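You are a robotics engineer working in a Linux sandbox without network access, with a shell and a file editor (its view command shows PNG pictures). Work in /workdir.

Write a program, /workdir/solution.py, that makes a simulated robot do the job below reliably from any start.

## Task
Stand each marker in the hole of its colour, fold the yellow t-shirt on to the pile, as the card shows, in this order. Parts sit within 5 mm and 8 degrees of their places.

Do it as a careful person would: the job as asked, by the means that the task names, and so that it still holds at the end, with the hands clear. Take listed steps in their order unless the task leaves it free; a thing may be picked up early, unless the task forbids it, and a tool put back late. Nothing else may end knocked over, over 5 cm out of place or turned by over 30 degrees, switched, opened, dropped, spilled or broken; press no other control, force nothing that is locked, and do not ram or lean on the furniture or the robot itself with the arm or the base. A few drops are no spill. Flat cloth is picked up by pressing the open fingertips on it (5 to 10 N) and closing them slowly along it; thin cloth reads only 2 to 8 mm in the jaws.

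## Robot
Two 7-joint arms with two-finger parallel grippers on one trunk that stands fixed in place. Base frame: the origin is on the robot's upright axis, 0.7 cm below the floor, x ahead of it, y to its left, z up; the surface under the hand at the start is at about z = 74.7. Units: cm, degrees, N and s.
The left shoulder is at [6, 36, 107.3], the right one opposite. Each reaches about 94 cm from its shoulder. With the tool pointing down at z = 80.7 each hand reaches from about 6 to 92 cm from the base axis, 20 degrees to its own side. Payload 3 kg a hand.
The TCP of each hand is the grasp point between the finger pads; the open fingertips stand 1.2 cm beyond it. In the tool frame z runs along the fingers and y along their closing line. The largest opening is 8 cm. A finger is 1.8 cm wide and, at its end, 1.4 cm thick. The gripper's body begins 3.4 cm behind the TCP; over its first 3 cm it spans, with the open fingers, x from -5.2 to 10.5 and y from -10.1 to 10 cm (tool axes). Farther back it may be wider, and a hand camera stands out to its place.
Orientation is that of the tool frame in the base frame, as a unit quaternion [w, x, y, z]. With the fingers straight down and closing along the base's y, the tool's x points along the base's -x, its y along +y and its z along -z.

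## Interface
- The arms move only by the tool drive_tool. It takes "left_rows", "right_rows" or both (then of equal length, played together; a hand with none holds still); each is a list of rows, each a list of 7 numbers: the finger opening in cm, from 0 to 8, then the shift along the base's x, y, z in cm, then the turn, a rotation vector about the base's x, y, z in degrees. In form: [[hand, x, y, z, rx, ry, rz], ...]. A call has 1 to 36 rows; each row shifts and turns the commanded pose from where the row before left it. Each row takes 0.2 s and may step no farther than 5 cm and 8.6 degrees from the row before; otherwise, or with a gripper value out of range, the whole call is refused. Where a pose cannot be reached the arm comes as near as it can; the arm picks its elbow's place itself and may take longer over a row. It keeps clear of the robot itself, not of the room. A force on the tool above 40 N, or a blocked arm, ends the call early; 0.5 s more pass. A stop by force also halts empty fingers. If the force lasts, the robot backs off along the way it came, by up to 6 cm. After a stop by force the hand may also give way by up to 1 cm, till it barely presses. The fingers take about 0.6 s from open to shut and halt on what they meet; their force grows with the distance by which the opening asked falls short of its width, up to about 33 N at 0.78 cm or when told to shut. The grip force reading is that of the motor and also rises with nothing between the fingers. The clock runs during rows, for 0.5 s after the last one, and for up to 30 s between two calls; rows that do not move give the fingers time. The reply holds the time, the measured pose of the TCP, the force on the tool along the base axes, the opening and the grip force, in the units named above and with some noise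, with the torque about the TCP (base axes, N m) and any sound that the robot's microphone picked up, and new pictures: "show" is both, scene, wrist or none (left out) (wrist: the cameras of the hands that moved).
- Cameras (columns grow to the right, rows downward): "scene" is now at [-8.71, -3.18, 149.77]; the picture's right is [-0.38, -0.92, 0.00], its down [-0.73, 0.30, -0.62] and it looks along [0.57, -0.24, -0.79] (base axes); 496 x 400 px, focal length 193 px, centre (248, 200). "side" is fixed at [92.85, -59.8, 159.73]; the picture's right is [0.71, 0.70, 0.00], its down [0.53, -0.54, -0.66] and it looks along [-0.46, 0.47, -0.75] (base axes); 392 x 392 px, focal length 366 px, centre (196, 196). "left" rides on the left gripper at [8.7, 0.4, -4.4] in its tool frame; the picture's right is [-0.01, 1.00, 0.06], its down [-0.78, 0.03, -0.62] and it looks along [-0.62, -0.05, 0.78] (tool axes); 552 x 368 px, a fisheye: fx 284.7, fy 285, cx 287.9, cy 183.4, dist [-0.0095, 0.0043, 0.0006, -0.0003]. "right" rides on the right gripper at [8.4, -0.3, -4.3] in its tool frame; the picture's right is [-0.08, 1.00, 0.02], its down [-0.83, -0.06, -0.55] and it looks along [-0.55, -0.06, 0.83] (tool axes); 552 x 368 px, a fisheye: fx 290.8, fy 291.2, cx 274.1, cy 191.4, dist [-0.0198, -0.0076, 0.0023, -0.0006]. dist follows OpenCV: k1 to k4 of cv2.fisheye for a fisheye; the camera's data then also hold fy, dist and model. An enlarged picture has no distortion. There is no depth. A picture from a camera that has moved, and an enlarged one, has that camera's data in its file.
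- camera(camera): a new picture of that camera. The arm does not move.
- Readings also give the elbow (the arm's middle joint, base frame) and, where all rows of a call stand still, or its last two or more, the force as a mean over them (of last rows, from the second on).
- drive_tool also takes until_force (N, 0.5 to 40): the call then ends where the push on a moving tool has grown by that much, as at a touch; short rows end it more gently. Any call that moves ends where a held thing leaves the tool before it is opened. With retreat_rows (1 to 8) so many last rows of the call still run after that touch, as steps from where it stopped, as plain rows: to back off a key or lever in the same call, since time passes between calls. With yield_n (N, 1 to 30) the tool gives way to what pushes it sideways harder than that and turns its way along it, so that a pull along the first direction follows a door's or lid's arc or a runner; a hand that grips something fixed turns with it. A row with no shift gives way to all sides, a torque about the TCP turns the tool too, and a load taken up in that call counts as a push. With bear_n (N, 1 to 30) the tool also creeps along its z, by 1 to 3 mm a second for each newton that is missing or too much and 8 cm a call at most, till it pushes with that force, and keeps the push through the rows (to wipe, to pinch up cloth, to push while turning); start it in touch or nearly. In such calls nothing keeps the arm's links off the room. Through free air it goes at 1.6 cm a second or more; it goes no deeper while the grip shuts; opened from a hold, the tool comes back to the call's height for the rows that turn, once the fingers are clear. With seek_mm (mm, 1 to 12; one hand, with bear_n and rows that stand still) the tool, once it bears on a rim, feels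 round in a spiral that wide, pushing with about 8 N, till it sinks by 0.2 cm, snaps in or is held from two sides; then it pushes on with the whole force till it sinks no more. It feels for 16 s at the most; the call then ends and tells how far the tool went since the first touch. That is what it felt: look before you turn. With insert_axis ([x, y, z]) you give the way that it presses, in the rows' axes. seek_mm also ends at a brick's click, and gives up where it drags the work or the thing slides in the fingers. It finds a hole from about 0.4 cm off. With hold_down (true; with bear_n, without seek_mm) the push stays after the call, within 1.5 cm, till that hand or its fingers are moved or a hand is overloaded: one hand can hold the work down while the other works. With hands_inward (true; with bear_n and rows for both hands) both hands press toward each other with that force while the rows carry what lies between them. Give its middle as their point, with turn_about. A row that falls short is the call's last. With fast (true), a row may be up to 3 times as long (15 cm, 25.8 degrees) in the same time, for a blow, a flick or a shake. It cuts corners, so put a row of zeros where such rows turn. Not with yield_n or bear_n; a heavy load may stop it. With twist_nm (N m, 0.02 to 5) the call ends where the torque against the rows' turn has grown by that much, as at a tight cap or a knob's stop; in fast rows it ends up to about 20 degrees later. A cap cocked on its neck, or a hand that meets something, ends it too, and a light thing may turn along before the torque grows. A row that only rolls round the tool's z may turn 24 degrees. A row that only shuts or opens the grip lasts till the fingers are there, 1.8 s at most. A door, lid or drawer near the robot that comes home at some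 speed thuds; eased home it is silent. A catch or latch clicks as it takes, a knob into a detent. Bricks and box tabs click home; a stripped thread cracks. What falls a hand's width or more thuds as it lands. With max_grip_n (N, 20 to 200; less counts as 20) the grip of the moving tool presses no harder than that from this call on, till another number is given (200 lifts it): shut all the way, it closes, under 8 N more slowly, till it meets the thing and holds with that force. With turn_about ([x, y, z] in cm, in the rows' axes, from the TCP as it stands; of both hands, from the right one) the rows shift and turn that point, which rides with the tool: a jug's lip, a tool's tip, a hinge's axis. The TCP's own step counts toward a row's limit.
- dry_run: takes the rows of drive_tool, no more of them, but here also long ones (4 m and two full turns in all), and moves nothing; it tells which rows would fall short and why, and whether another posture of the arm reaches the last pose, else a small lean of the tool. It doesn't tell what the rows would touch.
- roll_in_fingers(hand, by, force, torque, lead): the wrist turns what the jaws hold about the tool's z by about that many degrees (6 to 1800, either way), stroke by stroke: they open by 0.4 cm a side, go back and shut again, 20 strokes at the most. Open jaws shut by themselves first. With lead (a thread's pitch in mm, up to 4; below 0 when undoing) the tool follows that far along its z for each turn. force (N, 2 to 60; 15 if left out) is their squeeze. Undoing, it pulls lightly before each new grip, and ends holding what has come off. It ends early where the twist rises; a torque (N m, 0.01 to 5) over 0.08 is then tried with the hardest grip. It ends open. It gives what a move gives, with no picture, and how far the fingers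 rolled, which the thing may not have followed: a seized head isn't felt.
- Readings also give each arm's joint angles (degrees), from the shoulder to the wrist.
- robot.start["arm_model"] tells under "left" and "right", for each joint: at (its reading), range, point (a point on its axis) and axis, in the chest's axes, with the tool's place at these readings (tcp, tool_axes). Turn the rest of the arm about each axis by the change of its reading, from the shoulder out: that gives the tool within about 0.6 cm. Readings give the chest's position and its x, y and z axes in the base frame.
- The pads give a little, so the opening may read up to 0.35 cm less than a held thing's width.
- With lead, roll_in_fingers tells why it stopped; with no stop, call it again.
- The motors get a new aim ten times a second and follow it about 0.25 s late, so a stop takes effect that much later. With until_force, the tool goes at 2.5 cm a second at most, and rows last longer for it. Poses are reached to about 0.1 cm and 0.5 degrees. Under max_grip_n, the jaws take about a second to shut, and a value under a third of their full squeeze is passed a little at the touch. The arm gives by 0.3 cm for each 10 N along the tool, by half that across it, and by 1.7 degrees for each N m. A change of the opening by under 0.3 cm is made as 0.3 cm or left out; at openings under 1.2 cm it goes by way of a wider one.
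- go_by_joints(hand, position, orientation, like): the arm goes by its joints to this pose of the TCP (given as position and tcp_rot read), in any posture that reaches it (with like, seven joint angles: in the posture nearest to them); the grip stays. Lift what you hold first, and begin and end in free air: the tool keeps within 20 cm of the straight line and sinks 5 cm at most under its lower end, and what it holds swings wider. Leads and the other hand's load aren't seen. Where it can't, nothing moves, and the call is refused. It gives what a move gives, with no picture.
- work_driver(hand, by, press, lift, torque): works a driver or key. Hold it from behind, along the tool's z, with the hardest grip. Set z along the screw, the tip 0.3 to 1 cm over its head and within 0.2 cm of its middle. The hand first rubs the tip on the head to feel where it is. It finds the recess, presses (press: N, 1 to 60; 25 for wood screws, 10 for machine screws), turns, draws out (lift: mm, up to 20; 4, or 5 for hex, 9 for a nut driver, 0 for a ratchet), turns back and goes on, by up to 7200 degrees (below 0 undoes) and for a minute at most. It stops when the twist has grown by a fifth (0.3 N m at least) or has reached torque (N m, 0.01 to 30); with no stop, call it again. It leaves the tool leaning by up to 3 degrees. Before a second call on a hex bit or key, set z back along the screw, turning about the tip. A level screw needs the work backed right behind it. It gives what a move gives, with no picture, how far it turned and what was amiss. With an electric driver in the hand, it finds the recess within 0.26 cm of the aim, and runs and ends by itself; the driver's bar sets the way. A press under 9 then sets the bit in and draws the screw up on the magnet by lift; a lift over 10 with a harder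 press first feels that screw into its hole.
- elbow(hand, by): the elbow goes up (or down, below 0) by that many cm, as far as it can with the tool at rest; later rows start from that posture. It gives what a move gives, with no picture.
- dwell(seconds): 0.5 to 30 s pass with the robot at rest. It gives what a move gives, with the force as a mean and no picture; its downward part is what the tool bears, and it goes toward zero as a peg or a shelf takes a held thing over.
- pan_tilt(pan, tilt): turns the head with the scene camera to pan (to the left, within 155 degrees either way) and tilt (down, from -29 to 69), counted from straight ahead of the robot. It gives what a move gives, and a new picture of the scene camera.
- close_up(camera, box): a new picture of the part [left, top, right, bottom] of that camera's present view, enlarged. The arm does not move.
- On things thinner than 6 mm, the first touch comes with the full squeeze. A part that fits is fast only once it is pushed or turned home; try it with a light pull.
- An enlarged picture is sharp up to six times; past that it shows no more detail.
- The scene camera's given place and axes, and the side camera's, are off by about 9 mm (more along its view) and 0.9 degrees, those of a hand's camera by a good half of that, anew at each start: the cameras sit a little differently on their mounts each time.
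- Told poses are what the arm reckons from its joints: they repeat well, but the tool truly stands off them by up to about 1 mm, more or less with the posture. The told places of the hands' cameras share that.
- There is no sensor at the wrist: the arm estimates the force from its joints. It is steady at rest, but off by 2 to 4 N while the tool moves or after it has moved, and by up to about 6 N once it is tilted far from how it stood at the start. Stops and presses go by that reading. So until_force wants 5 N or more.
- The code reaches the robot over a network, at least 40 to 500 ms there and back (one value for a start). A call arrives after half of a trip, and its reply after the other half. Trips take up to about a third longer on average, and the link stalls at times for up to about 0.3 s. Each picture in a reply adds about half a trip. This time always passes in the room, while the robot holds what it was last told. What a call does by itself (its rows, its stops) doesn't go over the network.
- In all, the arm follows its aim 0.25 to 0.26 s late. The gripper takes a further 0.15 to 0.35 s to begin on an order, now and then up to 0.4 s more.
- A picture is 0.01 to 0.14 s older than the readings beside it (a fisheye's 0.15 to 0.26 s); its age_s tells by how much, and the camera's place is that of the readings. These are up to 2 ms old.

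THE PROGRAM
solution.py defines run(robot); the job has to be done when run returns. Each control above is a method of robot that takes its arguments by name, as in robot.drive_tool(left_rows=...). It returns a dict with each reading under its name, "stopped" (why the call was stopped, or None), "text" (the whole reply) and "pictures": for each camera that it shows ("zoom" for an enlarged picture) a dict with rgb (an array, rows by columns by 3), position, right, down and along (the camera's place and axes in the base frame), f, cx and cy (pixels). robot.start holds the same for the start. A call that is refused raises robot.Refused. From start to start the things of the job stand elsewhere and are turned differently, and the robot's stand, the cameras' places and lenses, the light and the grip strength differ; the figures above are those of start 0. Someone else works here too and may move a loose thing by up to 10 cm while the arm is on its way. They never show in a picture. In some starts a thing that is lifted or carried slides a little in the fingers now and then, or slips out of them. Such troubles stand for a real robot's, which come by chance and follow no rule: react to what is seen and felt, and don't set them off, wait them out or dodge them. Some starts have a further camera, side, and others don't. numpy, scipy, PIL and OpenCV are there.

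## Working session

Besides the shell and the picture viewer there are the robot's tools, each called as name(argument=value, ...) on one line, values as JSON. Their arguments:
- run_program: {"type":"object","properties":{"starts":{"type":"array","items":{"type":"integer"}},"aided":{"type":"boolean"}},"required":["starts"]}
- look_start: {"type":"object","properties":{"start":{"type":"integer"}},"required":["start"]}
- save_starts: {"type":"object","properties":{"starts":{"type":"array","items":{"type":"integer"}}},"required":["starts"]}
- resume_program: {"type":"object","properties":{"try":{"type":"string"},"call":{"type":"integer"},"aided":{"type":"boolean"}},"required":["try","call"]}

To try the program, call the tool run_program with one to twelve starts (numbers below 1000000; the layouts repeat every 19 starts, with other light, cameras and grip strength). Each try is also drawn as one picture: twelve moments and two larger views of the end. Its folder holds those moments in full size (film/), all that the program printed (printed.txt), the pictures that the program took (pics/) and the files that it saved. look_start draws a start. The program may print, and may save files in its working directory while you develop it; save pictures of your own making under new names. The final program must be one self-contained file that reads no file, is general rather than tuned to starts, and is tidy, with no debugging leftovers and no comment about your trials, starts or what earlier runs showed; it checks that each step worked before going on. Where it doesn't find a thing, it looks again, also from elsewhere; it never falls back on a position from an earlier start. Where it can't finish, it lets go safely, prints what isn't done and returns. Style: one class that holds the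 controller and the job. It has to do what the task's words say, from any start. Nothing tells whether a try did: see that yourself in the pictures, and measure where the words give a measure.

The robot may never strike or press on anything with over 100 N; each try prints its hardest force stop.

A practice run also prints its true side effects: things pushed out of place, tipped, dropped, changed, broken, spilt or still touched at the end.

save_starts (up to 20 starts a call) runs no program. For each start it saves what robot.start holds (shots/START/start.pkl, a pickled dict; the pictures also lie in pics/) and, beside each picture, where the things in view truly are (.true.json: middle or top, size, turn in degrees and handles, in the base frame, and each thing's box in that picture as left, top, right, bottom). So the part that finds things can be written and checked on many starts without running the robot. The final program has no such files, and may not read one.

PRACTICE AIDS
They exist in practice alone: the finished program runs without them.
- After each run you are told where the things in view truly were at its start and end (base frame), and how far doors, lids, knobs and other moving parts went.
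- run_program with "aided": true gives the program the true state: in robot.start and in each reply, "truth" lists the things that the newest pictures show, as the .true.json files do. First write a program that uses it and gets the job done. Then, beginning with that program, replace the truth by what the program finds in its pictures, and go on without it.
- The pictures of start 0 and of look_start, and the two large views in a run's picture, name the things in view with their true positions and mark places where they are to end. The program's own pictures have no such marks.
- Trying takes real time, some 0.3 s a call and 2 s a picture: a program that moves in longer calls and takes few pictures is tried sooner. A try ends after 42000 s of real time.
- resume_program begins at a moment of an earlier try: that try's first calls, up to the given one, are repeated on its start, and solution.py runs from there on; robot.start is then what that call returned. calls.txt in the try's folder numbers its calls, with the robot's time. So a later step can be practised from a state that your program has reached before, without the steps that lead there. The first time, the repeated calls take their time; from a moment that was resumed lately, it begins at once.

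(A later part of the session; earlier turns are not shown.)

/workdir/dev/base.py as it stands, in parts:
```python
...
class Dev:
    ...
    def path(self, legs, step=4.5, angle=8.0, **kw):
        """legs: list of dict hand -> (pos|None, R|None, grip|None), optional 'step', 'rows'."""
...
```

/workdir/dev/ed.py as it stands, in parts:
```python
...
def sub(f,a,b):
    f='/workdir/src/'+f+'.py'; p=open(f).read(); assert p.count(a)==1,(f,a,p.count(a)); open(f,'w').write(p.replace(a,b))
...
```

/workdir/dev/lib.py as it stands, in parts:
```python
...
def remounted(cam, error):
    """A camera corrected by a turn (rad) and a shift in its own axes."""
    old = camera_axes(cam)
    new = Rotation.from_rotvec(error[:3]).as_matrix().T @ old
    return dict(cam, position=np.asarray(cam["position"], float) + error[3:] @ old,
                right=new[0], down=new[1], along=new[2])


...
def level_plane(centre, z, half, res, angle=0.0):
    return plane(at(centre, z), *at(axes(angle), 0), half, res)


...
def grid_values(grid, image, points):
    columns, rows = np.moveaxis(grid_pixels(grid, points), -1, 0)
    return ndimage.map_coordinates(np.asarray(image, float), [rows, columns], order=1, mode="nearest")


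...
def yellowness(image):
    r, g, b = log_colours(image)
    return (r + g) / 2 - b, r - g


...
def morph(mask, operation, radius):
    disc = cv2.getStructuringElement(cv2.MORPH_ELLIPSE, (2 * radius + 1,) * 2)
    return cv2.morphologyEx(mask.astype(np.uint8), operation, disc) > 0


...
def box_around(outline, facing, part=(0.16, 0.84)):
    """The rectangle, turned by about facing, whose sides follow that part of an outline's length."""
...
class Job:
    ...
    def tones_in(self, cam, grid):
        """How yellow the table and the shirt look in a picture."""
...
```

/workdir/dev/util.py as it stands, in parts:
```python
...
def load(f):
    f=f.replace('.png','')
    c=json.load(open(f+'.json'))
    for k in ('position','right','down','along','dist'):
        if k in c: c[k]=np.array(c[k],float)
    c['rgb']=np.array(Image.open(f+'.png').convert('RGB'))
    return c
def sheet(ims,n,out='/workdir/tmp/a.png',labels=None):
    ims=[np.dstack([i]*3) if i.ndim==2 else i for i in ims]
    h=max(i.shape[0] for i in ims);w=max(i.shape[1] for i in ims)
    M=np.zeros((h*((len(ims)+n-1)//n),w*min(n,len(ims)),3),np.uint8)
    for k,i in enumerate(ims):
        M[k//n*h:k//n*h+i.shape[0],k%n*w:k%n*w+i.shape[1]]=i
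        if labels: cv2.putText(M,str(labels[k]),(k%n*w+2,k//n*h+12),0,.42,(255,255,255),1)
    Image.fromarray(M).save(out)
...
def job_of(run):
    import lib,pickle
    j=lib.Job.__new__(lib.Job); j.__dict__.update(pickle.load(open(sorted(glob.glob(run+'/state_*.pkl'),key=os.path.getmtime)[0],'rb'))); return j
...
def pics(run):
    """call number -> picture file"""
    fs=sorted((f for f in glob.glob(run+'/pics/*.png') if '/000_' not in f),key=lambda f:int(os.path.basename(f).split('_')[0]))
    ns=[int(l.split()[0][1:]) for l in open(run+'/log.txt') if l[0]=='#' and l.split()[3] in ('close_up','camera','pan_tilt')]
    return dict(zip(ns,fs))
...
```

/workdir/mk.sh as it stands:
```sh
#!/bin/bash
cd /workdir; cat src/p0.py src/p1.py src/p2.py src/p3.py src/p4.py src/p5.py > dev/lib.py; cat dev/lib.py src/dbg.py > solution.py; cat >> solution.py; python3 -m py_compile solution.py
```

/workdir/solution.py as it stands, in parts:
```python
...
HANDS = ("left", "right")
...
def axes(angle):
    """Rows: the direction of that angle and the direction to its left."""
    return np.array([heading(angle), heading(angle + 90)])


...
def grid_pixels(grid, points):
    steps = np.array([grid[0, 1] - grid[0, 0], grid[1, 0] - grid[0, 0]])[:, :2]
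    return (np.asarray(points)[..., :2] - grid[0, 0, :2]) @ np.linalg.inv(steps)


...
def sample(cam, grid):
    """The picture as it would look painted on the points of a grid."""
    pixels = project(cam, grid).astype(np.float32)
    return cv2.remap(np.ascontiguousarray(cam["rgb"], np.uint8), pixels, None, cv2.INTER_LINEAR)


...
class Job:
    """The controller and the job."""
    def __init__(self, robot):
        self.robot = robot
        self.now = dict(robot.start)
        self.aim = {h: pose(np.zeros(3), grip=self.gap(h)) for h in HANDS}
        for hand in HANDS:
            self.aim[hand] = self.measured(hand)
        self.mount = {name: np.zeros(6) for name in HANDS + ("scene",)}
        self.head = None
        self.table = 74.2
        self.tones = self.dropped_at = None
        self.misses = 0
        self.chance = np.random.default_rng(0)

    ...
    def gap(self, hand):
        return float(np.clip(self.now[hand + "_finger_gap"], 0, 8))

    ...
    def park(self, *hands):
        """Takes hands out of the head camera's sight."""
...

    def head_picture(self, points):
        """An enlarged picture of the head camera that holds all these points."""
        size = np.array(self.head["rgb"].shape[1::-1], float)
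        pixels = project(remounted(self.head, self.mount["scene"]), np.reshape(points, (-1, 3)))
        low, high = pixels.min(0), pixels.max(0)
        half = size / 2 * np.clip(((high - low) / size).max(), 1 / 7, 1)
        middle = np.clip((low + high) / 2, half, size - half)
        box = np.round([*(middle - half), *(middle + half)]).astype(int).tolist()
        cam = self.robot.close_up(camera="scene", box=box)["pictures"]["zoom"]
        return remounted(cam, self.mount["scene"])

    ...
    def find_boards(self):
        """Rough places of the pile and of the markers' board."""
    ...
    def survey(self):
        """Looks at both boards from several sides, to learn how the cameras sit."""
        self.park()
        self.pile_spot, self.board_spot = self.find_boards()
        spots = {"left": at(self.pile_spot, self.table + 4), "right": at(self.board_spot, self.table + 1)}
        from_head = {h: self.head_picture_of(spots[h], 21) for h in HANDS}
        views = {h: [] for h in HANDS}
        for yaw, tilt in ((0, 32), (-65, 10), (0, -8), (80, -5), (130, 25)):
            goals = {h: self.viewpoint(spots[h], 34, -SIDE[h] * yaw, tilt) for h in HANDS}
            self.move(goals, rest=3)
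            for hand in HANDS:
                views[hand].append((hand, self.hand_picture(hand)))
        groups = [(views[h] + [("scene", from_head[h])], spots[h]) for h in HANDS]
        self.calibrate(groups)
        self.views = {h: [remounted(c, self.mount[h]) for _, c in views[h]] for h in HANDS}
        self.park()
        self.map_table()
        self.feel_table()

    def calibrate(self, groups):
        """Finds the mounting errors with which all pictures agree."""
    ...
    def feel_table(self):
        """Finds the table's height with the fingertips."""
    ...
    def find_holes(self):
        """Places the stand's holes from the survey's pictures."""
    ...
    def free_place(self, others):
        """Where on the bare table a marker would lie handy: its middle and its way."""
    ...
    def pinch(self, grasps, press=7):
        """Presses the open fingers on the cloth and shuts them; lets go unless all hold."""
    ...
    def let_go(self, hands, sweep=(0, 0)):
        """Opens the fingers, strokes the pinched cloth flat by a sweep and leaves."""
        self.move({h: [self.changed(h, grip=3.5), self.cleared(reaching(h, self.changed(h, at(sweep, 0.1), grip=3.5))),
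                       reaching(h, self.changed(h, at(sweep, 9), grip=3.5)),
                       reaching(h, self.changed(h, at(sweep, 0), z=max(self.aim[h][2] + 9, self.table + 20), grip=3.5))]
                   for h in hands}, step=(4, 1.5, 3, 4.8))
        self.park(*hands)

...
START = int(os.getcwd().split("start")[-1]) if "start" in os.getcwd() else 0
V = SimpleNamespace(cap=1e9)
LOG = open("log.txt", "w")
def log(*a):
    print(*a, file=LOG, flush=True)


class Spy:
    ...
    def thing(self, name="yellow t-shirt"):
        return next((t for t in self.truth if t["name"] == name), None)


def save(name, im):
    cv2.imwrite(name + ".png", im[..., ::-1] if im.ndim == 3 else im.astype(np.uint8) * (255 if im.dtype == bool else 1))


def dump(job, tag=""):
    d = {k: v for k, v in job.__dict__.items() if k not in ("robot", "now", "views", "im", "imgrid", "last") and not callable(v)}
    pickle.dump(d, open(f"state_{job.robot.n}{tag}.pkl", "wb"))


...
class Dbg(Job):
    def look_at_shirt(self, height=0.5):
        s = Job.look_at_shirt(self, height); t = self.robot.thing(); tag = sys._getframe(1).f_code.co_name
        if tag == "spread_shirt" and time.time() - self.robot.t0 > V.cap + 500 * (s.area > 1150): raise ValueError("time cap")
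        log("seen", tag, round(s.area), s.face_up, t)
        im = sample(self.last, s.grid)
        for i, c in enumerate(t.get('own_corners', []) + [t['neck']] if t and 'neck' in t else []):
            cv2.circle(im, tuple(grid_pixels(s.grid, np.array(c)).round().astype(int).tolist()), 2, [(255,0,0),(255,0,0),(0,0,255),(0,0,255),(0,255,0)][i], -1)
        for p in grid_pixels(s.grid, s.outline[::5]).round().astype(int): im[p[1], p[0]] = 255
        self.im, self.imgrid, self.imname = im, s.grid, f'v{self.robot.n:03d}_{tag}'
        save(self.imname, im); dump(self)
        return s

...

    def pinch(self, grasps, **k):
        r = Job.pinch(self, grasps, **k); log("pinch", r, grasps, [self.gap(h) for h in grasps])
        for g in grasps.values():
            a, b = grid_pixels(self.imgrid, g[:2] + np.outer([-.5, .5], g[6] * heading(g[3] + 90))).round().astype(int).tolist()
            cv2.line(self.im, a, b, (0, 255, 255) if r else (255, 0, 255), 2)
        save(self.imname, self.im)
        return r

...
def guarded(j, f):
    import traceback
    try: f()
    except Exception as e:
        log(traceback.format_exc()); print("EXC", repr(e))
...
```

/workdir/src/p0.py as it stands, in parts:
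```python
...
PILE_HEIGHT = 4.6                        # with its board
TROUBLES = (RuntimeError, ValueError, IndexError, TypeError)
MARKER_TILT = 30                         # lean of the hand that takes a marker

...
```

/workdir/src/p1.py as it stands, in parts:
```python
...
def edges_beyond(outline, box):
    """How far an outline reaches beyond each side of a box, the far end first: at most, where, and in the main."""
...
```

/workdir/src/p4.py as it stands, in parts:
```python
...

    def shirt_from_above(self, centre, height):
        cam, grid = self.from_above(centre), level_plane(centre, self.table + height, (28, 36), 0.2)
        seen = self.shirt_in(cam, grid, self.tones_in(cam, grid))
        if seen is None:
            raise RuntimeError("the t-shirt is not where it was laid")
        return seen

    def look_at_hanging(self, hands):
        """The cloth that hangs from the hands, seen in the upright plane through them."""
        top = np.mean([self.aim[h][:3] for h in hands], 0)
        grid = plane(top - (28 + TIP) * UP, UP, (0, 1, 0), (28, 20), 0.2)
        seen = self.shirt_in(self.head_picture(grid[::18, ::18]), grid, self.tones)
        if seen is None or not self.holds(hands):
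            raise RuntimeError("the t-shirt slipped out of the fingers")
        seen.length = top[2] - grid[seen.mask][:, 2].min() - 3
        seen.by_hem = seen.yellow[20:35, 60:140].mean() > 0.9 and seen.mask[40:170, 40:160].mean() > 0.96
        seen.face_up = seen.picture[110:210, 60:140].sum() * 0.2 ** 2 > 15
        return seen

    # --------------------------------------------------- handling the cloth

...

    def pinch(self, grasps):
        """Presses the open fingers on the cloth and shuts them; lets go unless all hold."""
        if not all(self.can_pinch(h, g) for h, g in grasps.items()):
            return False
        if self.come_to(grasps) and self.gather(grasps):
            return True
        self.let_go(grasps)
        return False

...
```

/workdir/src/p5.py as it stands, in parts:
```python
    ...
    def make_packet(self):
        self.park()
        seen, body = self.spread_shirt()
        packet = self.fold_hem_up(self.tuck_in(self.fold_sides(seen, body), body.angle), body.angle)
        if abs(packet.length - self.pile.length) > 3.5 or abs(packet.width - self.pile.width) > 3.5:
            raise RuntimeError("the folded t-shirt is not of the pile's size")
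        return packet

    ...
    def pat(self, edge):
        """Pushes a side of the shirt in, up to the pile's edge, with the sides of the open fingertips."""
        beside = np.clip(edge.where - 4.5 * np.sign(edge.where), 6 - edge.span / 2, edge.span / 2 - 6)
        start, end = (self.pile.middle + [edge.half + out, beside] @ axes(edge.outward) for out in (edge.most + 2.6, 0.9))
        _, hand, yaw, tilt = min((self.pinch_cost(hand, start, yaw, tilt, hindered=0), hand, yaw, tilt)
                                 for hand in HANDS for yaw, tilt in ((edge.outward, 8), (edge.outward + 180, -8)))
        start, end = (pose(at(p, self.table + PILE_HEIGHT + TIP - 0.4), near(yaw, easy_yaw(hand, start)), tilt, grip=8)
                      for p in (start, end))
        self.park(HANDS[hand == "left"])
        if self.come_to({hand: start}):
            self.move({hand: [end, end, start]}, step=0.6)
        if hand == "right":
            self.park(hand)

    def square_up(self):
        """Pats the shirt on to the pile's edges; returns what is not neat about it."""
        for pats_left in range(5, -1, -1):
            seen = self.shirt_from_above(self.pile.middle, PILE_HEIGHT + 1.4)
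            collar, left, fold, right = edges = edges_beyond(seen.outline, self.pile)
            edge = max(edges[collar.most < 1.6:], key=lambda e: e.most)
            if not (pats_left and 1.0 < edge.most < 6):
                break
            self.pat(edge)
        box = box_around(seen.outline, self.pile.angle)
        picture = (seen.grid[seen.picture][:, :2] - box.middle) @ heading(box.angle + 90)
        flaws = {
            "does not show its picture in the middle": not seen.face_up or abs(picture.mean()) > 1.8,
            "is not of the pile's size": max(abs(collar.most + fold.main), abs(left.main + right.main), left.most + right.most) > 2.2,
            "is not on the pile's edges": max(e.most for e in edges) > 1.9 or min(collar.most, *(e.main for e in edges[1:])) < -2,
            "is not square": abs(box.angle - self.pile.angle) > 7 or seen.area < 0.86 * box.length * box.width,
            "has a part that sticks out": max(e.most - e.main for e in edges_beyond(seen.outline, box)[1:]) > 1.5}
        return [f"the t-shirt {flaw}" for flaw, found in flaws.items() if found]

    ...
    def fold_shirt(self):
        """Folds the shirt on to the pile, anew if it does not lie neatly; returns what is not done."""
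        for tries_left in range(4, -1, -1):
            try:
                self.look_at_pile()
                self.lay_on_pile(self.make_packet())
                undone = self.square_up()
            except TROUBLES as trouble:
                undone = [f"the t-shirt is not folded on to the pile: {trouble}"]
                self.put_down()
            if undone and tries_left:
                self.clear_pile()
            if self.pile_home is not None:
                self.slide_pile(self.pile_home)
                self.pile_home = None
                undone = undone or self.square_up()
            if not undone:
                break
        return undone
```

```bash
cd /workdir; cat src/p3.py
```

```text
    # ------------------------------------------------------------- markers

    def rings_in(self, cam, z, colours=COLOURS):
        """The middles of the coloured rings that a picture shows at the height z."""
        grid = level_plane(self.board_spot + [6, 0], z, (22, 22), 0.1)
        image = sample(cam, grid)
        radius = np.hypot(*np.mgrid[-24:25, -24:25]) * 0.1
        ring, hole, rim = (1.0 < radius) & (radius < 1.4), radius < 0.65, (1.95 < radius) & (radius < 2.4)
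        kernel = ring / ring.sum() - hole / hole.sum() - rim / rim.sum()
        rings = {}
        for colour in colours:
            mask = colour_mask(image, colour)
            score = cv2.filter2D(mask.astype(np.float32), -1, kernel)
            if score.max() > 0.4:
                mask &= norm(grid - grid.reshape(-1, 3)[score.argmax()]) < 2.2
                moments = cv2.moments(cv2.convexHull(np.argwhere(blobs(mask)[0]).astype(np.int32)))
                rings[colour] = grid_points(grid, np.array([moments["m01"], moments["m10"]]) / moments["m00"])
        return rings

    def find_holes(self):
        """Places the stand's holes from the survey's pictures."""
        cams = self.views["right"] + [self.head_picture_of(at(self.board_spot, self.table + 2), 21)]
        rings = [self.rings_in(cam, self.table + 4.8) for cam in cams]
        seen = np.array([[c in found for c in COLOURS] for found in rings], float)
        if seen.sum(0).min() < 2:
            raise RuntimeError("the stand's holes are not to be seen")
        pixels = [project(cam, [found.get(c, UP) for c in COLOURS]) for cam, found in zip(cams, rings)]
        holes, _ = triangulate(cams, pixels, seen)
        holes[:, 2] = np.clip(holes[:, 2].mean(), self.table + 4.2, self.table + 5.4)
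        self.holes = dict(zip(COLOURS, holes))

    def stands(self, cam, colour):
        """Whether the marker is seen upright in its hole."""
        hole = self.holes[colour]
        sideways = unit(np.cross(UP, hole - cam["position"]))
        mask = colour_mask(sample(cam, plane(hole + 5 * UP, UP, sideways, (2, 1.6), 0.1)), colour)
        return np.mean((mask.sum(1) > 3) & (mask.sum(1) < 23)) > 0.9

    def marker_in(self, cam, colour, centre, half):
        """The two ends of a marker that lies near centre, or None."""
        grid = level_plane(centre, self.table + 1.2, (half, half), max(0.08, half / 250))
        mask = colour_mask(sample(cam, grid), colour)
        hole = self.holes[colour]
        return bar_of(grid, mask & (norm(to_height(cam, grid, hole[2]) - hole) > 2.1))

    def look_at_stand(self):
        """Follows the stand if it has moved; returns the colours that do not stand in it, from left to right."""
        cam = self.head_picture_of(np.mean(list(self.holes.values()), 0), 18)
        for colour, ring in self.rings_in(cam, self.holes["red"][2]).items():
            if norm(ring - self.holes[colour]) > 0.3 and not self.stands(cam, colour):
                self.holes[colour] = ring
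        return sorted((c for c in COLOURS if not self.stands(cam, c)), key=lambda c: -self.holes[c][1])

    def look_at_markers(self):
        """Returns the ends of the markers that do not stand yet (None if not found)."""
        self.park("right")
        lying = dict.fromkeys(self.look_at_stand())
        for half in (32, 55):
            if any(ends is None for ends in lying.values()):
                cam = self.head_picture_of(at(self.board_spot, self.table), half)
                for colour in [c for c in lying if lying[c] is None]:
                    lying[colour] = self.marker_in(cam, colour, self.board_spot, half)
        for shift, yaw in (((14, 0), 150), ((-8, -8), 0), ((0, 16), 60), ((0, -24), 60)):
            if any(ends is None for ends in lying.values()):
                spot = at(self.board_spot + shift, self.table)
                self.travel({"right": self.viewpoint(spot, 38, yaw, 20)}, rest=3)
                cam = self.hand_picture("right")
                for colour in [c for c in lying if lying[c] is None]:
                    lying[colour] = self.marker_in(cam, colour, spot, 28)
        return lying

    def handy(self, ends, others):
        """Whether the leaning hand has the room and the reach to take this marker near its cap."""
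        yaw = bearing(ends[1] - ends[0])
        grasp = ends[1, :2] - 2.3 * heading(yaw)
        along, across = ((np.array(list(self.holes.values()))[:, :2] - grasp) @ axes(yaw).T).T
        stretch = stretch_of("right", at(grasp, self.table + 12), tool_axes([yaw, MARKER_TILT, 0])[:, 2])
        return (not np.any((along > -15) & (along < 20) & (np.abs(across) < 13.8))
                and abs(yaw) < 125 and 26 < stretch < 67 and self.leeway(grasp, others) > 3.9)

    def leeway(self, point, others):
        return min([norm(np.linspace(*ends, 25)[:, :2] - point).min() for ends in others] + [50])

    def take_marker(self, colour, ends, tilt, others):
        """Takes a lying marker: near its cap if the hand leans, else near its middle.

        Returns its ends as they lay, or None if it is not in the hand.
        """
        grasp = None
        for _ in range(5):
            cap = unit((ends[1] - ends[0])[:2])
            if tilt:
                point, yaw = ends[1, :2] - 2.0 * cap, bearing(cap)
            else:
                points = [ends.mean(0)[:2] + s * cap for s in (0, 1, -1, 2, -2)]
                point = max(points, key=lambda p: min(self.leeway(p, others), 3.8))
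                yaw = near(bearing(cap), 10 if grasp is None else grasp[3], 180)
            raised = grid_values(self.map_grid, self.board, point + box_points((-1.5, 1.5), (-1.5, 1.5)))
            floor = self.table + 0.6 * (raised.max() > 0.5)
            new = pose(at(point, floor + (1.55 if tilt else 1.4)), yaw, tilt, grip=2.6)
            if grasp is not None and norm(new[:2] - grasp[:2]) < 1.0 and abs(new[3] - grasp[3]) < 8:
                break
            hover = new + pose(at(-(2.0 if tilt else -2.0) * heading(yaw), 9), grip=5.4)
            if not self.travel({"right": hover}, rest=2):
                return None
            grasp = new
            cam = self.hand_picture("right")
            ends = self.marker_in(cam, colour, ends.mean(0), 16)
            if ends is None:
                return None
            ends = to_height(cam, ends, floor + 0.75)
        else:
            return None
        above = new + pose(2.6 * UP)
        self.move({"right": self.changed("right", grip=new[6])}, rest=2)
        if self.move({"right": [new + pose(6 * UP), above]}, step=2.5, rest=1) and self.trim({"right": above}):
            if not self.move({"right": new}, step=0.4, until_force=8):
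                self.move({"right": self.changed("right", 0.15 * UP)})
        if self.aim["right"][2] > new[2] + 0.65:
            return None
        self.move({"right": self.changed("right", grip=0)}, step=0.4, rest=3)
        self.taken_at = self.aim["right"].copy()
        if 1.0 < self.gap("right") < 2.0:
            self.move({"right": self.changed("right", 3 * UP)}, step=1.5)
        if 1.0 < self.gap("right") < 2.0:
            return ends
        self.move({"right": [self.changed("right", grip=2.8), self.changed("right", 5 * UP, grip=2.8)]}, step=1)
        return None

    def free_place(self, others):
        """Where on the bare table a marker would lie handy: its middle and its way."""
        grid = self.map_grid
        bare = signed_distance(self.bare, 0.4)
        low = signed_distance(morph(self.bare | (self.board > 0), cv2.MORPH_CLOSE, 4)
                              | (grid[..., 0] < 36), 0.4)
        spots = box_points((38, 66), (self.board_spot[1] - 40, self.board_spot[1] + 25), 1.5)
        for spot in spots[np.argsort(norm(spots - self.board_spot + [4, 10]))]:
            for way in (0, -30, 30, -60, 60, -90):
                frame = axes(way)
                ends = spot + np.outer([-6, 6], frame[0])
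                if (grid_values(grid, bare, np.linspace(*ends, 7)).min() > 3.5
                        and grid_values(grid, low, spot + box_points((2, 13), (-11, 11), 2) @ frame).min() > 0
                        and min(self.leeway(p, others) for p in np.linspace(*ends, 7)) > 4.8
                        and all(self.handy(ends + slack, others) for slack in box_points((-1, 1), (-1, 1), 3))):
                    return spot, way
        raise RuntimeError("there is no free place to lay a marker down")

    def shift_marker(self, colour, ends, others):
        """Lays a marker where the leaning hand can take it."""
        spot, way = self.free_place(others)
        ends = self.take_marker(colour, ends, 0, others)
        if ends is None:
            return
        cap = unit((ends[1] - ends[0])[:2])
        point = spot + heading(way) * ((self.taken_at[:2] - ends.mean(0)[:2]) @ cap)
        yaw = near(self.taken_at[3] + way - bearing(cap), bearing(point - [6, -36]) + 45)
        away = -4 * heading(self.stand_angle()) if self.leeway(self.taken_at[:2], [self.row()]) < 9 else (0, 0)
        height = self.table + (17 if self.standing else 8.5)
        down = pose(at(point, self.table + 1.5), yaw)
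        if self.move({"right": [self.changed("right", z=height), self.changed("right", at(away, 0), z=height),
                                pose(at(point, height), yaw), down + pose(UP)]}, step=3):
            self.move({"right": down}, step=0.4, until_force=8)
        self.move({"right": self.changed("right", grip=3)}, step=0.7, rest=2)

    def row(self):
        holes = sorted(self.holes.values(), key=lambda hole: hole[1])
        return np.array([holes[0], holes[-1]])

    def stand_angle(self):
        return bearing(self.row()[1] - self.row()[0]) - 90

    def marker_in_hand(self, colour):
        """The held marker's foot and its upward axis, in the tool frame."""
        hand = self.measured("right")
        tool = tool_axes(hand[3:6])
        cam = self.head_picture_of(hand[:3] - 4 * UP, 11)
        upward = unit(UP - tool[2, 1] * tool[:, 1])
        grid = plane(hand[:3] - 7.5 * upward, upward, np.cross(upward, tool[:, 1]), (5.5, 7), 0.06)
        parts = [grid[b] for b in blobs(colour_mask(sample(cam, grid), colour), 300)[:3]]
        if not parts:
            return None
        points = np.concatenate(parts)
        middle = points.mean(0)
        axis = np.linalg.svd(points - middle, full_matrices=False)[2][0]
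        axis *= np.sign(axis[2])
        low, high = np.percentile((points - middle) @ axis, [0.2, 99.8])
        shaft = points[np.abs((points - middle) @ axis - (low + high) / 2) < (high - low) / 2 - 1.0]
        if high - low < 5 or len(shaft) < 200:
            return None
        sideways = np.cross(axis, tool[:, 1])
        slope, offset = np.polyfit((shaft - middle) @ axis, (shaft - middle) @ sideways, 1)
        sight = unit(middle - cam["position"])
        low += 0.5 * abs(sight @ axis) / np.sqrt(1 - (sight @ axis) ** 2)
        foot = middle + low * axis + (offset + slope * low) * sideways
        return (foot - hand[:3]) @ tool, unit(axis + slope * sideways) @ tool

    def feel_into_hole(self, entry, depth):
        """Lowers the marker; where its foot meets the rim, tries again a little to each side."""
        offsets = [radius * heading(entry[3] + turn + half) for radius, turns in ((0.28, (0, 60, 120)), (0.55, (0, 30, 150, 90)))
                   for turn in turns for half in (0, 180)]
        for offset in [(0, 0)] + offsets:
            over = entry + pose(at(offset, 0.7))
            self.move({"right": [self.changed("right", z=over[2]), over]}, step=1.5, rest=1)
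            if not self.trim({"right": over}, 0.09) or self.gap("right") < 0.9:
                return False
            self.move({"right": entry + pose(at(offset, -depth))}, step=0.3, until_force=6)
            if entry[2] - self.measured("right")[2] > 0.9:
                return True
        return False

    def insert_marker(self, colour):
        """Turns the held marker upright, lowers it into its hole and lets go."""
        def shown(height):
            hole = self.holes[colour]
            return pose(hole + [3, -2.5, height], bearing(hole - shoulder("right")) + 95, MARKER_TILT - 90)

        for _ in range(2):
            self.move({"right": self.changed("right", z=max(self.aim["right"][2], self.table + 26))}, step=3.5, skips=0)
            if not self.unwind("right", shown(25)):
                self.move({"right": [self.changed("right", yaw=shown(25)[3]), shown(25)]}, step=3.5)
            self.look_at_stand()
            self.move({"right": [shown(22), shown(13.5)]}, step=3, rest=2)
            held = self.marker_in_hand(colour) if self.gap("right") > 0.9 else None
            if held is None:
                break
            (foot, axis), hole = held, self.holes[colour]
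            tilt = float(np.clip(-np.degrees(np.arctan2(-axis[0], -axis[2])), -75, -30))
            for yaw in self.stand_angle() + np.arange(135, 80, -5):
                tool = tool_axes([yaw, tilt, 0])
                if stretch_of("right", hole - tool @ foot, tool[:, 2]) < 68:
                    break
            if (tool @ axis)[2] < 0.995 or -(tool @ foot)[2] < 6.5:
                break
            entry = pose(hole - tool @ foot, yaw, tilt)
            self.move({"right": [entry + pose(3 * UP), entry + pose(UP)]}, step=1.5)
            lowest = entry[2] + (HAND_SHAPE @ tool[2]).min()
            if self.feel_into_hole(entry, min(2.8, lowest - self.table - 1.3)):
                self.move({"right": self.changed("right", grip=3.0)}, step=0.5, rest=3)
                back = at(-2.2 * heading(yaw), 1.5)
                self.move({"right": [self.changed("right", back), self.changed("right", back + 14 * UP)]}, step=2.5)
                return
        self.lay_marker_down()

    def lay_marker_down(self):
        """Puts a marker that did not go in back on the table."""
        if self.gap("right") > 0.9:
            spot, way = self.free_place(self.lying_about)
            down = pose(at(spot + 4 * heading(way), self.table + 1.6), way, MARKER_TILT)
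            self.travel({"right": down + pose(6 * UP)}, clear=24)
            self.move({"right": down}, step=0.5, until_force=6)
        self.move({"right": self.changed("right", grip=3)}, step=0.7, rest=2)

    def stand_markers(self):
        """Fills the holes from left to right; the hand then never meets a standing marker."""
        self.find_holes()
        for _ in range(14):
            lying = self.look_at_markers()
            self.standing = len(COLOURS) - len(lying)
            found = {c: ends for c, ends in lying.items() if ends is not None}
            if not found:
                break
            others = {c: [ends for k, ends in found.items() if k != c] for c in found}
            awkward = [c for c in found if not self.handy(found[c], [])]
            colour = min(awkward, key=lambda c: self.leeway(found[c].mean(0)[:2], [self.row()]),
                         default=next(iter(found)))
            self.lying_about = others[colour]
            if not self.handy(found[colour], others[colour]):
                self.shift_marker(colour, found[colour], others[colour])
            elif self.take_marker(colour, found[colour], MARKER_TILT, others[colour]) is not None:
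                self.insert_marker(colour)
        else:
            lying = self.look_at_markers()
        return [f"the {colour} marker does not stand in its hole" for colour in lying]
```

```bash
cd /workdir/dev; cat ed.py; cat util.py; cat fake.py | head -60; ls ../runs/030_start70 ../runs/030_start70/pics | tail -70
```

```text
import re
def sub(f,a,b):
    f='/workdir/src/'+f+'.py'; p=open(f).read(); assert p.count(a)==1,(f,a,p.count(a)); open(f,'w').write(p.replace(a,b))
def subdef(f,name,new):
    f='/workdir/src/'+f+'.py'; p=open(f).read(); m=re.search(r'^( *)def '+name+r'\(.*?(?=\n\n+\1(def |# -|[A-Z#])|\Z)',p,re.S|re.M); assert m,name
    rest=p[m.end():]
    if not new: open(f,'w').write((p[:m.start()]+rest.lstrip('\n')).rstrip('\n')+'\n'); return
    open(f,'w').write(p[:m.start()]+new.strip('\n')+('\n' if not rest else '')+rest)
import json,glob,sys,os
import numpy as np, cv2
from PIL import Image
def load(f):
    f=f.replace('.png','')
    c=json.load(open(f+'.json'))
    for k in ('position','right','down','along','dist'):
        if k in c: c[k]=np.array(c[k],float)
    c['rgb']=np.array(Image.open(f+'.png').convert('RGB'))
    return c
def sheet(ims,n,out='/workdir/tmp/a.png',labels=None):
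    ims=[np.dstack([i]*3) if i.ndim==2 else i for i in ims]
    h=max(i.shape[0] for i in ims);w=max(i.shape[1] for i in ims)
    M=np.zeros((h*((len(ims)+n-1)//n),w*min(n,len(ims)),3),np.uint8)
    for k,i in enumerate(ims):
        M[k//n*h:k//n*h+i.shape[0],k%n*w:k%n*w+i.shape[1]]=i
        if labels: cv2.putText(M,str(labels[k]),(k%n*w+2,k//n*h+12),0,.42,(255,255,255),1)
    Image.fromarray(M).save(out)
def offline(run):
    """Job after the survey, rebuilt from a run's pictures."""
    import lib,pickle
    from lib import at,remounted,HANDS
    fs=[f for f in sorted(glob.glob(run+'/pics/*.png')) if '/000_' not in f]
    P=[load(f) for f in fs[:19]]
    j=lib.Job.__new__(lib.Job); j.mount={n:np.zeros(6) for n in HANDS+('scene',)}; j.table=74.2
    class R:
        def pan_tilt(s,**k): return {'pictures':{'scene':P.pop(0)}}
        def close_up(s,**k): return {'pictures':{'zoom':P.pop(0)}}
        def camera(s,camera): return {'pictures':{camera:P.pop(0)}}
    j.robot=R(); j.park=j.move=j.travel=j.feel_table=lambda *a,**k:True
    while P[1]['rgb'].shape==P[0]['rgb'].shape and abs(P[1]['f']-P[0]['f'])<1: P.pop(0)
    keep=P[2]
    j.survey(); P[:]=[keep]
    return j
def job_of(run):
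    import lib,pickle
    j=lib.Job.__new__(lib.Job); j.__dict__.update(pickle.load(open(sorted(glob.glob(run+'/state_*.pkl'),key=os.path.getmtime)[0],'rb'))); return j
def draw_lay(im,g,lay,col):
    import lib
    for f in lib.flaps(lay): cv2.polylines(im,[np.round(lib.grid_pixels(g,f)).astype(np.int32)],True,col,1)
def pics(run):
    """call number -> picture file"""
    fs=sorted((f for f in glob.glob(run+'/pics/*.png') if '/000_' not in f),key=lambda f:int(os.path.basename(f).split('_')[0]))
    ns=[int(l.split()[0][1:]) for l in open(run+'/log.txt') if l[0]=='#' and l.split()[3] in ('close_up','camera','pan_tilt')]
    return dict(zip(ns,fs))
def looks(run):
    """(call, tag, truth) for each look at the shirt"""
    n=0; out=[]
    for l in open(run+'/log.txt'):
        if l[0]=='#': n=int(l.split()[0][1:])
        elif l.startswith('seen'): out.append((n,l.split()[1],eval(l[l.index('{'):]) if '{' in l else None))
    return out
def seen_at(run,n,height=0.5,j=None):
    import lib
    j=j or job_of(run); cam=lib.remounted(load(pics(run)[n]),j.mount['scene'])
    g=lib.level_plane(j.middle,j.table+height,(38,38),0.2); s=j.shirt_in(cam,g,j.tones)
    if s: s.cam=cam
    return j,s
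# runs the rehearsal in solution.py against a perfect robot
import sys; sys.path.insert(0,'/workdir'); import os; os.chdir('/workdir/tmp')
from util import *
import solution as S, pickle
from solution import *
class R:
    class Refused(Exception): pass
    def __init__(s,n): s.start=pickle.load(open(f'/workdir/shots/{n}/start.pkl','rb')); s.now={k:v for k,v in s.start.items() if k!='pictures'}; s.now['stopped']=None; s.now['text']=''
    def drive_tool(s,**k):
        for h in HANDS:
            rows=k.get(h+'_rows'); assert rows is None or 0<len(rows)<=36
            for r in rows or []:
                assert norm(r[1:4])<=5 and norm(r[4:])<=8.6,r
                s.now[h+'_position']=(np.array(s.now[h+'_position'])+r[1:4]).round(2).tolist(); q=s.now[h+'_tcp_rot']
                q=(Rotation.from_rotvec(r[4:],degrees=True)*Rotation.from_quat(q[1:]+q[:1])).as_quat().tolist(); s.now[h+'_tcp_rot']=q[3:]+q[:3]
        return dict(s.now)
    def go_by_joints(s,hand,position,orientation,like): s.now[hand+'_position']=position; s.now[hand+'_tcp_rot']=orientation; return dict(s.now)
for n in sys.argv[1:]:
    d=job_of(f'/workdir/runs/021_start{n}').__dict__; d.pop('aim')
    S.Job.survey=lambda j:j.__dict__.update(d); S.Job.find_holes=S.Job.look_at_pile=lambda j:0
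    S.run(R(n)); print('ok',n)
006_left.json
006_left.png
007_right.json
007_right.png
010_left.json
010_left.png
011_right.json
011_right.png
013_left.json
013_left.png
014_right.json
014_right.png
017_left.json
017_left.png
018_right.json
018_right.png
020_left.json
020_left.png
021_right.json
021_right.png
024_zoom.json
024_zoom.png
031_zoom.json
031_zoom.png
033_left.json
033_left.png
036_zoom.json
036_zoom.png
042_zoom.json
042_zoom.png
045_zoom.json
045_zoom.png
058_zoom.json
058_zoom.png
065_zoom.json
065_zoom.png
072_zoom.json
072_zoom.png
085_zoom.json
085_zoom.png
092_zoom.json
092_zoom.png
098_zoom.json
098_zoom.png
103_left.json
103_left.png
104_right.json
104_right.png
108_zoom.json
108_zoom.png
113_left.json
113_left.png
114_right.json
114_right.png
117_zoom.json
117_zoom.png
122_left.json
122_left.png
123_right.json
123_right.png
128_zoom.json
128_zoom.png
130_left.json
130_left.png
138_left.json
138_left.png
140_zoom.json
140_zoom.png
160_left.json
160_left.png
```

```bash
cd /workdir/dev; cat > /tmp/e.py <<'EOF'
from ed import *
sub('p0','TROUBLES = (RuntimeError, ValueError, IndexError, TypeError)\n','')
sub('p5','except TROUBLES as trouble:','except Exception as trouble:')
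sub('p5','((edge.outward, 8), (edge.outward + 180, -8))','((edge.outward, 11), (edge.outward + 180, -11))')
open('/workdir/src/p5.py','a').write('''
    # -------------------------------------------------------------- the job

    def attempt(self, step, let_go, failure):
        """Runs a step, anew after letting go if it breaks off; returns what is not done."""
        for _ in range(3):
            try:
                return step() or []
            except Exception as trouble:
                undone = [f"{failure}: {trouble}"]
                with suppress(Exception):
                    let_go()
        return undone

    def run(self):
        markers = partial(self.attempt, self.stand_markers, self.lay_marker_down, "the markers do not all stand")
        undone = self.attempt(self.survey, self.park, "the markers do not stand") or markers()
        if undone:
            undone.append("the t-shirt is not folded")
        else:
            undone = self.attempt(self.fold_shirt, self.put_down, "the t-shirt is not on the pile in its place") + markers()
        self.park()
        print("Not done: " + "; ".join(undone) if undone else "Done.")


def run(robot):
    Job(robot).run()
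''')
sub('p3','''        self.find_holes()
        for _ in range(14):''','''        for _ in range(14):''')
sub('p2','''        self.feel_table()
''','''        self.feel_table()
        self.find_holes()
''')
sub('p2','''        self.park()
        self.pile_spot, self.board_spot = self.find_boards()''','''        self.park()
        self.mount = {name: np.zeros(6) for name in HANDS + ("scene",)}
        self.pile_spot, self.board_spot = self.find_boards()''')
sub('p2','''        self.mount = {name: np.zeros(6) for name in HANDS + ("scene",)}
        self.head = None
''','')
sub('p3','''        if self.gap("right") > 0.9:
            spot, way = self.free_place(self.lying_about)''','''        if self.aim["right"][6] == 0 and self.gap("right") > 0.9:
            spot, way = self.free_place(self.lying_about)''')
# dbg
sub('dbg','raise ValueError("time cap")','raise Cap()')
sub('dbg','V = SimpleNamespace(cap=1e9)','V = SimpleNamespace(cap=1e9, off=None)\nclass Cap(BaseException): pass')
sub('dbg','except Exception as e:','except (Exception, Cap) as e:')
sub('dbg','def pinch(self, grasps, **k):\n        r = Job.pinch(self, grasps, **k)','def pinch(self, grasps):\n        r = Job.pinch(self, grasps)')
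sub('dbg','''    def head_picture(self, points):''','''    def shirt_from_above(self, centre, height):
        s = Job.shirt_from_above(self, centre, height); tag = sys._getframe(1).f_code.co_name; log("above", tag, round(s.area), s.face_up, self.robot.thing())
        im = sample(self.last, s.grid)
        for p in grid_pixels(s.grid, s.outline[::5]).round().astype(int): im[p[1], p[0]] = 255
        c = self.pile.middle + np.array([[1, 1], [1, -1], [-1, -1], [-1, 1]]) * [self.pile.length / 2, self.pile.width / 2] @ axes(self.pile.angle)
        cv2.polylines(im, [grid_pixels(s.grid, c).round().astype(np.int32)], True, (255, 0, 0), 1)
        if tag == "square_up": log("edges", np.array([[e.most, e.main, e.where] for e in edges_beyond(s.outline, self.pile)]).round(1).tolist())
        self.im, self.imgrid, self.imname = im, s.grid, f'v{self.robot.n:03d}_{tag}'
        save(self.imname, im); dump(self)
        return s

    def square_up(self):
        r = Job.square_up(self); log("FLAWS", r); return r

    def laying(self, back, width):
        if V.off is None or sys._getframe(1).f_code.co_name != "lay_on_pile": return Job.laying(self, back, width)
        p = self.pile; self.pile = SimpleNamespace(middle=p.middle + V.off[:2] @ axes(p.angle), angle=p.angle + V.off[2]); V.off = None
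        r = Job.laying(self, back, width); self.pile = p; return r

    def head_picture(self, points):''')
EOF
python3 /tmp/e.py 2>&1 || PYTHONPATH=. python3 /tmp/e.py; cd ..; ./mk.sh < /dev/null; python3 -m pyflakes solution.py 2>&1 | head; grep -n "from_above\|top" runs/030_start70/log.txt | cut -c1-220 | tail -8
```

```text
Traceback (most recent call last):
  File "/tmp/e.py", line 1, in <module>
    from ed import *
ModuleNotFoundError: No module named 'ed'
python3.13: No module named pyflakes
142:#108 t=324.3 real=2148 camera hand_picture<hand_picture<from_above 
146:seen take_packet 349 False {'name': 'yellow t-shirt', 'centre': [44.0, -12.6, 74.8], 'corners': [[33.1, -18.1, 73.7], [48.9, -24.8, 74.5], [54.5, -6.6, 74.0], [40.7, -1.6, 75.4]], 'top_z': 77.8, 'own_corners': [[40.9
149:#112 t=337.4 real=2213 drive_tool pinch<pinch<take_packet l[40.91, -3.39, 75.29] F[0.2, 1.1, 4.4] gap1.93 q[-82, -44, 140, 127, 100, 21, -48] r[52.96, -7.04, 75.13] F[0.6, -1.2, 3.1] gap1.96 q[18, 40, 12, 111, -4, 47
159:#121 t=366.9 real=2500 drive_tool slide_pile<fold_shirt<guarded l[58.46, 40.01, 75.33] F[0.0, 0.2, 1.2] gap8.01 q[10, 38, -15, 116, 22, 47, -175] STOP stopped in row 5 (left hand): the force on the tool changed by as
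165:#126 t=381.1 real=2529 drive_tool travel<from_above<top l[56.95, 38.62, 104.78] F[1.1, -0.7, 0.2] gap8.01 q[-14, 12, 13, 104, -4, 91, -1] 
166:#127 t=381.1 real=2530 camera hand_picture<hand_picture<from_above 
167:top {'name': 'yellow t-shirt', 'centre': [48.4, 38.9, 79.4], 'corners': [[36.8, 38.3, 79.0], [45.7, 27.4, 80.2], [62.4, 38.1, 78.6], [50.6, 51.9, 77.9]], 'top_z': 82.0, 'own_corners': [[53.4, 43.5, 78.3], [55.6, 40.9
168:#128 t=383.9 real=2531 drive_tool travel<park<top l[29.86, 48.17, 119.08] F[0.2, -0.1, 2.2] gap8.01 q[-22, -54, -3, 146, -3, 88, -24] 
```

```bash
cd /workdir/dev; cat > t30.py <<'EOF'
from util import *
import lib,pickle,re
from lib import *
np.set_printoptions(precision=1,suppress=True,linewidth=200)
ims=[];lab=[]
for run in sorted(glob.glob('../runs/02[789]_*')+glob.glob('../runs/030_*')):
    if not os.path.exists(run+'/log.txt'): continue
    L=open(run+'/log.txt').read()
    if 'lay_on_pile' not in L: continue
    m=[l for l in L.split('\n') if l.startswith('top ')]
    if not m: continue
    j=job_of(run); P=pics(run); n=max(P); cam=remounted(load(P[n]),j.mount['left'])
    j.from_above=lambda c:cam
    pats=[]; j.pat=lambda e:pats.append(round(e.outward-j.pile.angle))
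    try: r=j.square_up()
    except Exception as e: print(run,e); continue
    s=j.shirt_from_above(j.pile.middle,6); E=edges_beyond(s.outline,j.pile); b=box_around(s.outline,j.pile.angle)
    t=eval(m[0][4:]); c=(np.array(t['corners'])[:,:2]-j.pile.middle)@axes(j.pile.angle).T
    print(run[-11:],'most',np.array([e.most for e in E]),'main',np.array([e.main for e in E]),'ang %.1f fill %.2f'%(b.angle-j.pile.angle,s.area/b.length/b.width),'out',np.array([e.most-e.main for e in edges_beyond(s.outline,b)]),'true',np.array([c[:,0].max()-j.pile.length/2,c[:,1].max()-j.pile.width/2,-c[:,0].min()-j.pile.length/2,-c[:,1].min()-j.pile.width/2]),pats[:1],[x[12:] for x in r])
    g=level_plane(j.pile.middle,j.table+6,(17,16),.14,j.pile.angle); im=sample(cam,g)
    for p in grid_pixels(g,s.outline[::3]).round().astype(int):
        if 0<=p[1]<im.shape[0] and 0<=p[0]<im.shape[1]: im[p[1],p[0]]=255
    cc=j.pile.middle+np.array([[1,1],[1,-1],[-1,-1],[-1,1]])*[j.pile.length/2,j.pile.width/2]@axes(j.pile.angle)
    cv2.polylines(im,[grid_pixels(g,cc).round().astype(np.int32)],True,(255,0,0),1); ims.append(im); lab.append(run[-11:])
sheet(ims,5,labels=lab)
EOF
python3 t30.py
```

```text
../runs/029_start59 slice indices must be integers or None or have an __index__ method
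../runs/029_start63 slice indices must be integers or None or have an __index__ method
../runs/030_start69 slice indices must be integers or None or have an __index__ method
../runs/030_start70 slice indices must be integers or None or have an __index__ method
../runs/030_start72 slice indices must be integers or None or have an __index__ method
../runs/030_start76 slice indices must be integers or None or have an __index__ method
../runs/030_start78 slice indices must be integers or None or have an __index__ methodTraceback (most recent call last):
  File "/workdir/dev/t30.py", line 25, in <module>
    sheet(ims,5,labels=lab)
    ~~~~~^^^^^^^^^^^^^^^^^^
  File "/workdir/dev/util.py", line 13, in sheet
    h=max(i.shape[0] for i in ims);w=max(i.shape[1] for i in ims)
ValueError: max() iterable argument is empty
```

View /workdir/tmp/a.png

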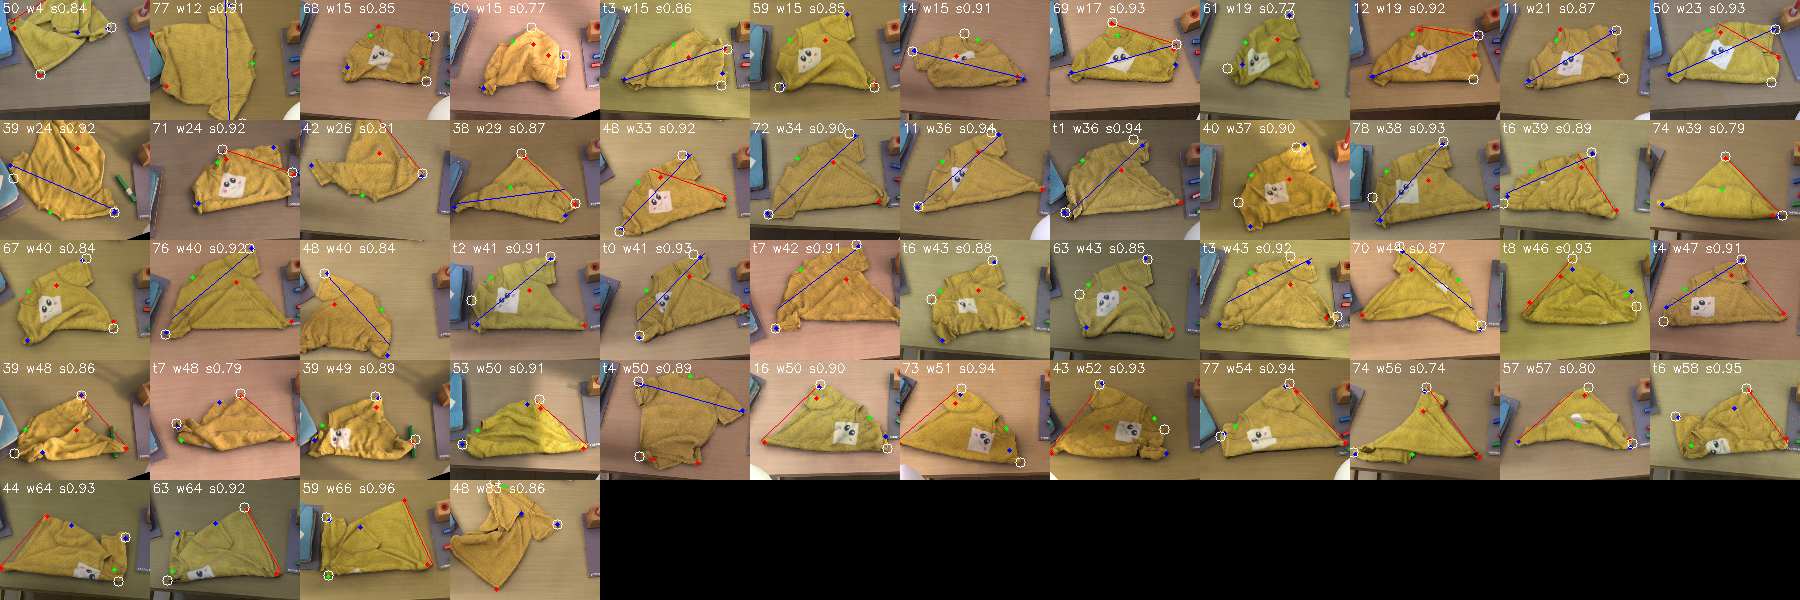

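```bash
cd /workdir/dev; python3 - <<'EOF'
from ed import *
sub('p5','edge = max(edges[collar.most < 1.6:], key=lambda e: e.most)','edge = max(edges if collar.most > 1.6 else edges[1:], key=lambda e: e.most)')
EOF
../mk.sh </dev/null; python3 t30.py
```

```text
029_start59 most [-11.3 -37.4   9.9  26.6] main [-16.3 -39.6   5.1  26.6] ang 7.5 fill 0.87 out [1.9 1.8 2.8 1.3] true [ -9.7 -41.2  14.   46.5] [] ['does not show its picture in the middle', "is not of the pile's size", "is not on the pile's edges", 'is not square', 'has a part that sticks out']
029_start63 most [15.7 -9.6  8.9 30.5] main [  1.2 -27.5  -2.7  26.9] ang 19.5 fill 0.97 out [17.2  9.3 17.7  8.2] true [-0.9  0.2 -1.6  0.4] [] ['does not show its picture in the middle', "is not of the pile's size", "is not on the pile's edges", 'is not square', 'has a part that sticks out']
030_start69 most [ 0.6 -0.2 -0.2  1. ] main [-0.4 -0.7 -0.6  0.4] ang 1.0 fill 0.94 out [1.1 0.3 0.4 0.7] true [-0.8 -1.5 -1.2  0.6] [] []
030_start70 most [-1.   2.6  2.7 -1.6] main [-2.1  1.7  1.7 -2.7] ang 9.5 fill 0.92 out [0.8 0.5 0.2 0.4] true [-1.8  2.9  2.2 -2. ] [180] ["is not on the pile's edges", 'is not square']
030_start72 most [ 0.2  3.7 -1.5  2.3] main [-3.2  2.2 -5.  -6. ] ang 10.5 fill 0.77 out [4.1 2.4 5.2 8.1] true [-0.4  4.5 -2.8  2.2] [90] ['does not show its picture in the middle', "is not of the pile's size", "is not on the pile's edges", 'is not square', 'has a part that sticks out']
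030_start76 most [-0.  -1.2  0.3  2. ] main [-0.6 -1.5 -0.1 -0.3] ang -8.5 fill 0.93 out [0.7 0.5 0.7 1.5] true [ 0.3 -1.7 -1.  -1.4] [270] ["is not on the pile's edges", 'is not square', 'has a part that sticks out']
030_start78 most [ 0.3 -1.2 -0.9  1. ] main [-0.9 -1.9 -1.1  0.4] ang -0.5 fill 0.96 out [1.3 0.7 0.2 0.6] true [-0.3 -2.2 -1.7  0.5] [270] []
```

View /workdir/tmp/a.png

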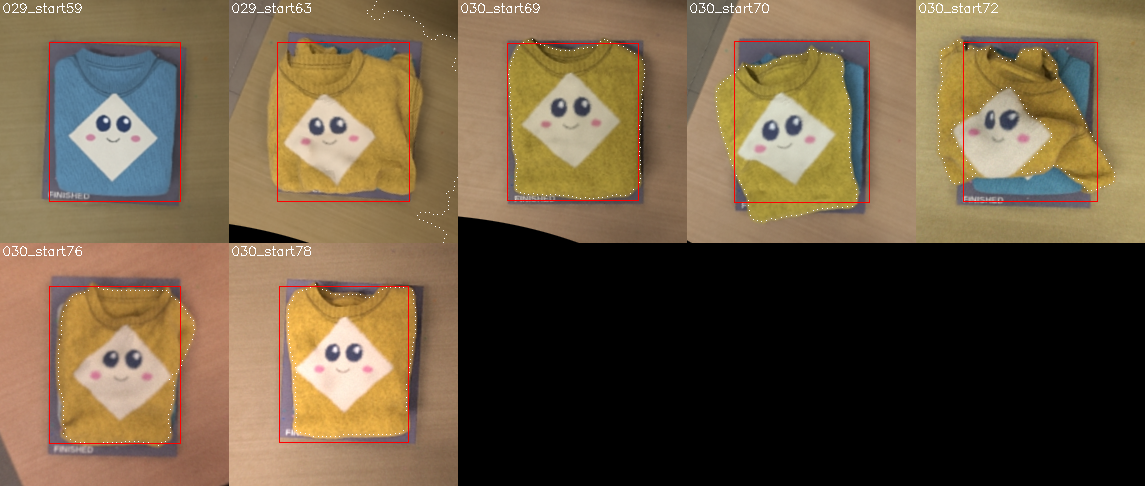

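```bash
cd /workdir/dev; cat > t31.py <<'EOF'
from util import *
import lib,pickle,re
from lib import *
np.set_printoptions(precision=2,suppress=True,linewidth=200)
ims=[];lab=[]
for run in sorted(glob.glob('../runs/029_*')+glob.glob('../runs/030_*')):
    if not os.path.exists(run+'/log.txt'): continue
    L=open(run+'/log.txt').read()
    if 'lay_on_pile' not in L: continue
    j=job_of(run); P=pics(run); n=max(P); cam=remounted(load(P[n]),j.mount['left'])
    g=level_plane(j.pile.middle,j.table+6,(28,36),.2); t=j.tones_in(cam,g); im=sample(cam,g); y=yellowness(im)[0]
    print(run,np.array(t),np.array(j.tones))
    w=(grid_values(j.map_grid,j.flat,g)>2)&(grid_values(j.map_grid,j.bare,g)>.5)
    im[w^morph(w,cv2.MORPH_ERODE,1)]=(255,0,0)
    ims+=[im,cv2.applyColorMap(np.clip(y*160,0,255).astype(np.uint8),cv2.COLORMAP_JET)[...,::-1]]; lab+=[run[-11:],'']
sheet(ims,4,labels=lab)
EOF
python3 t31.py
```

```text
../runs/029_start59 [0.35 0.86] [0.54 1.02]
../runs/029_start63 [0.2  0.81] [0.3  0.67]
../runs/030_start69 [0.19 0.96] [0.33 0.93]
../runs/030_start70 [0.18 0.92] [0.39 0.97]
../runs/030_start72 [0.28 0.93] [0.33 0.69]
../runs/030_start76 [0.33 0.88] [0.35 0.88]
../runs/030_start78 [0.3  0.95] [0.28 0.82]
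```

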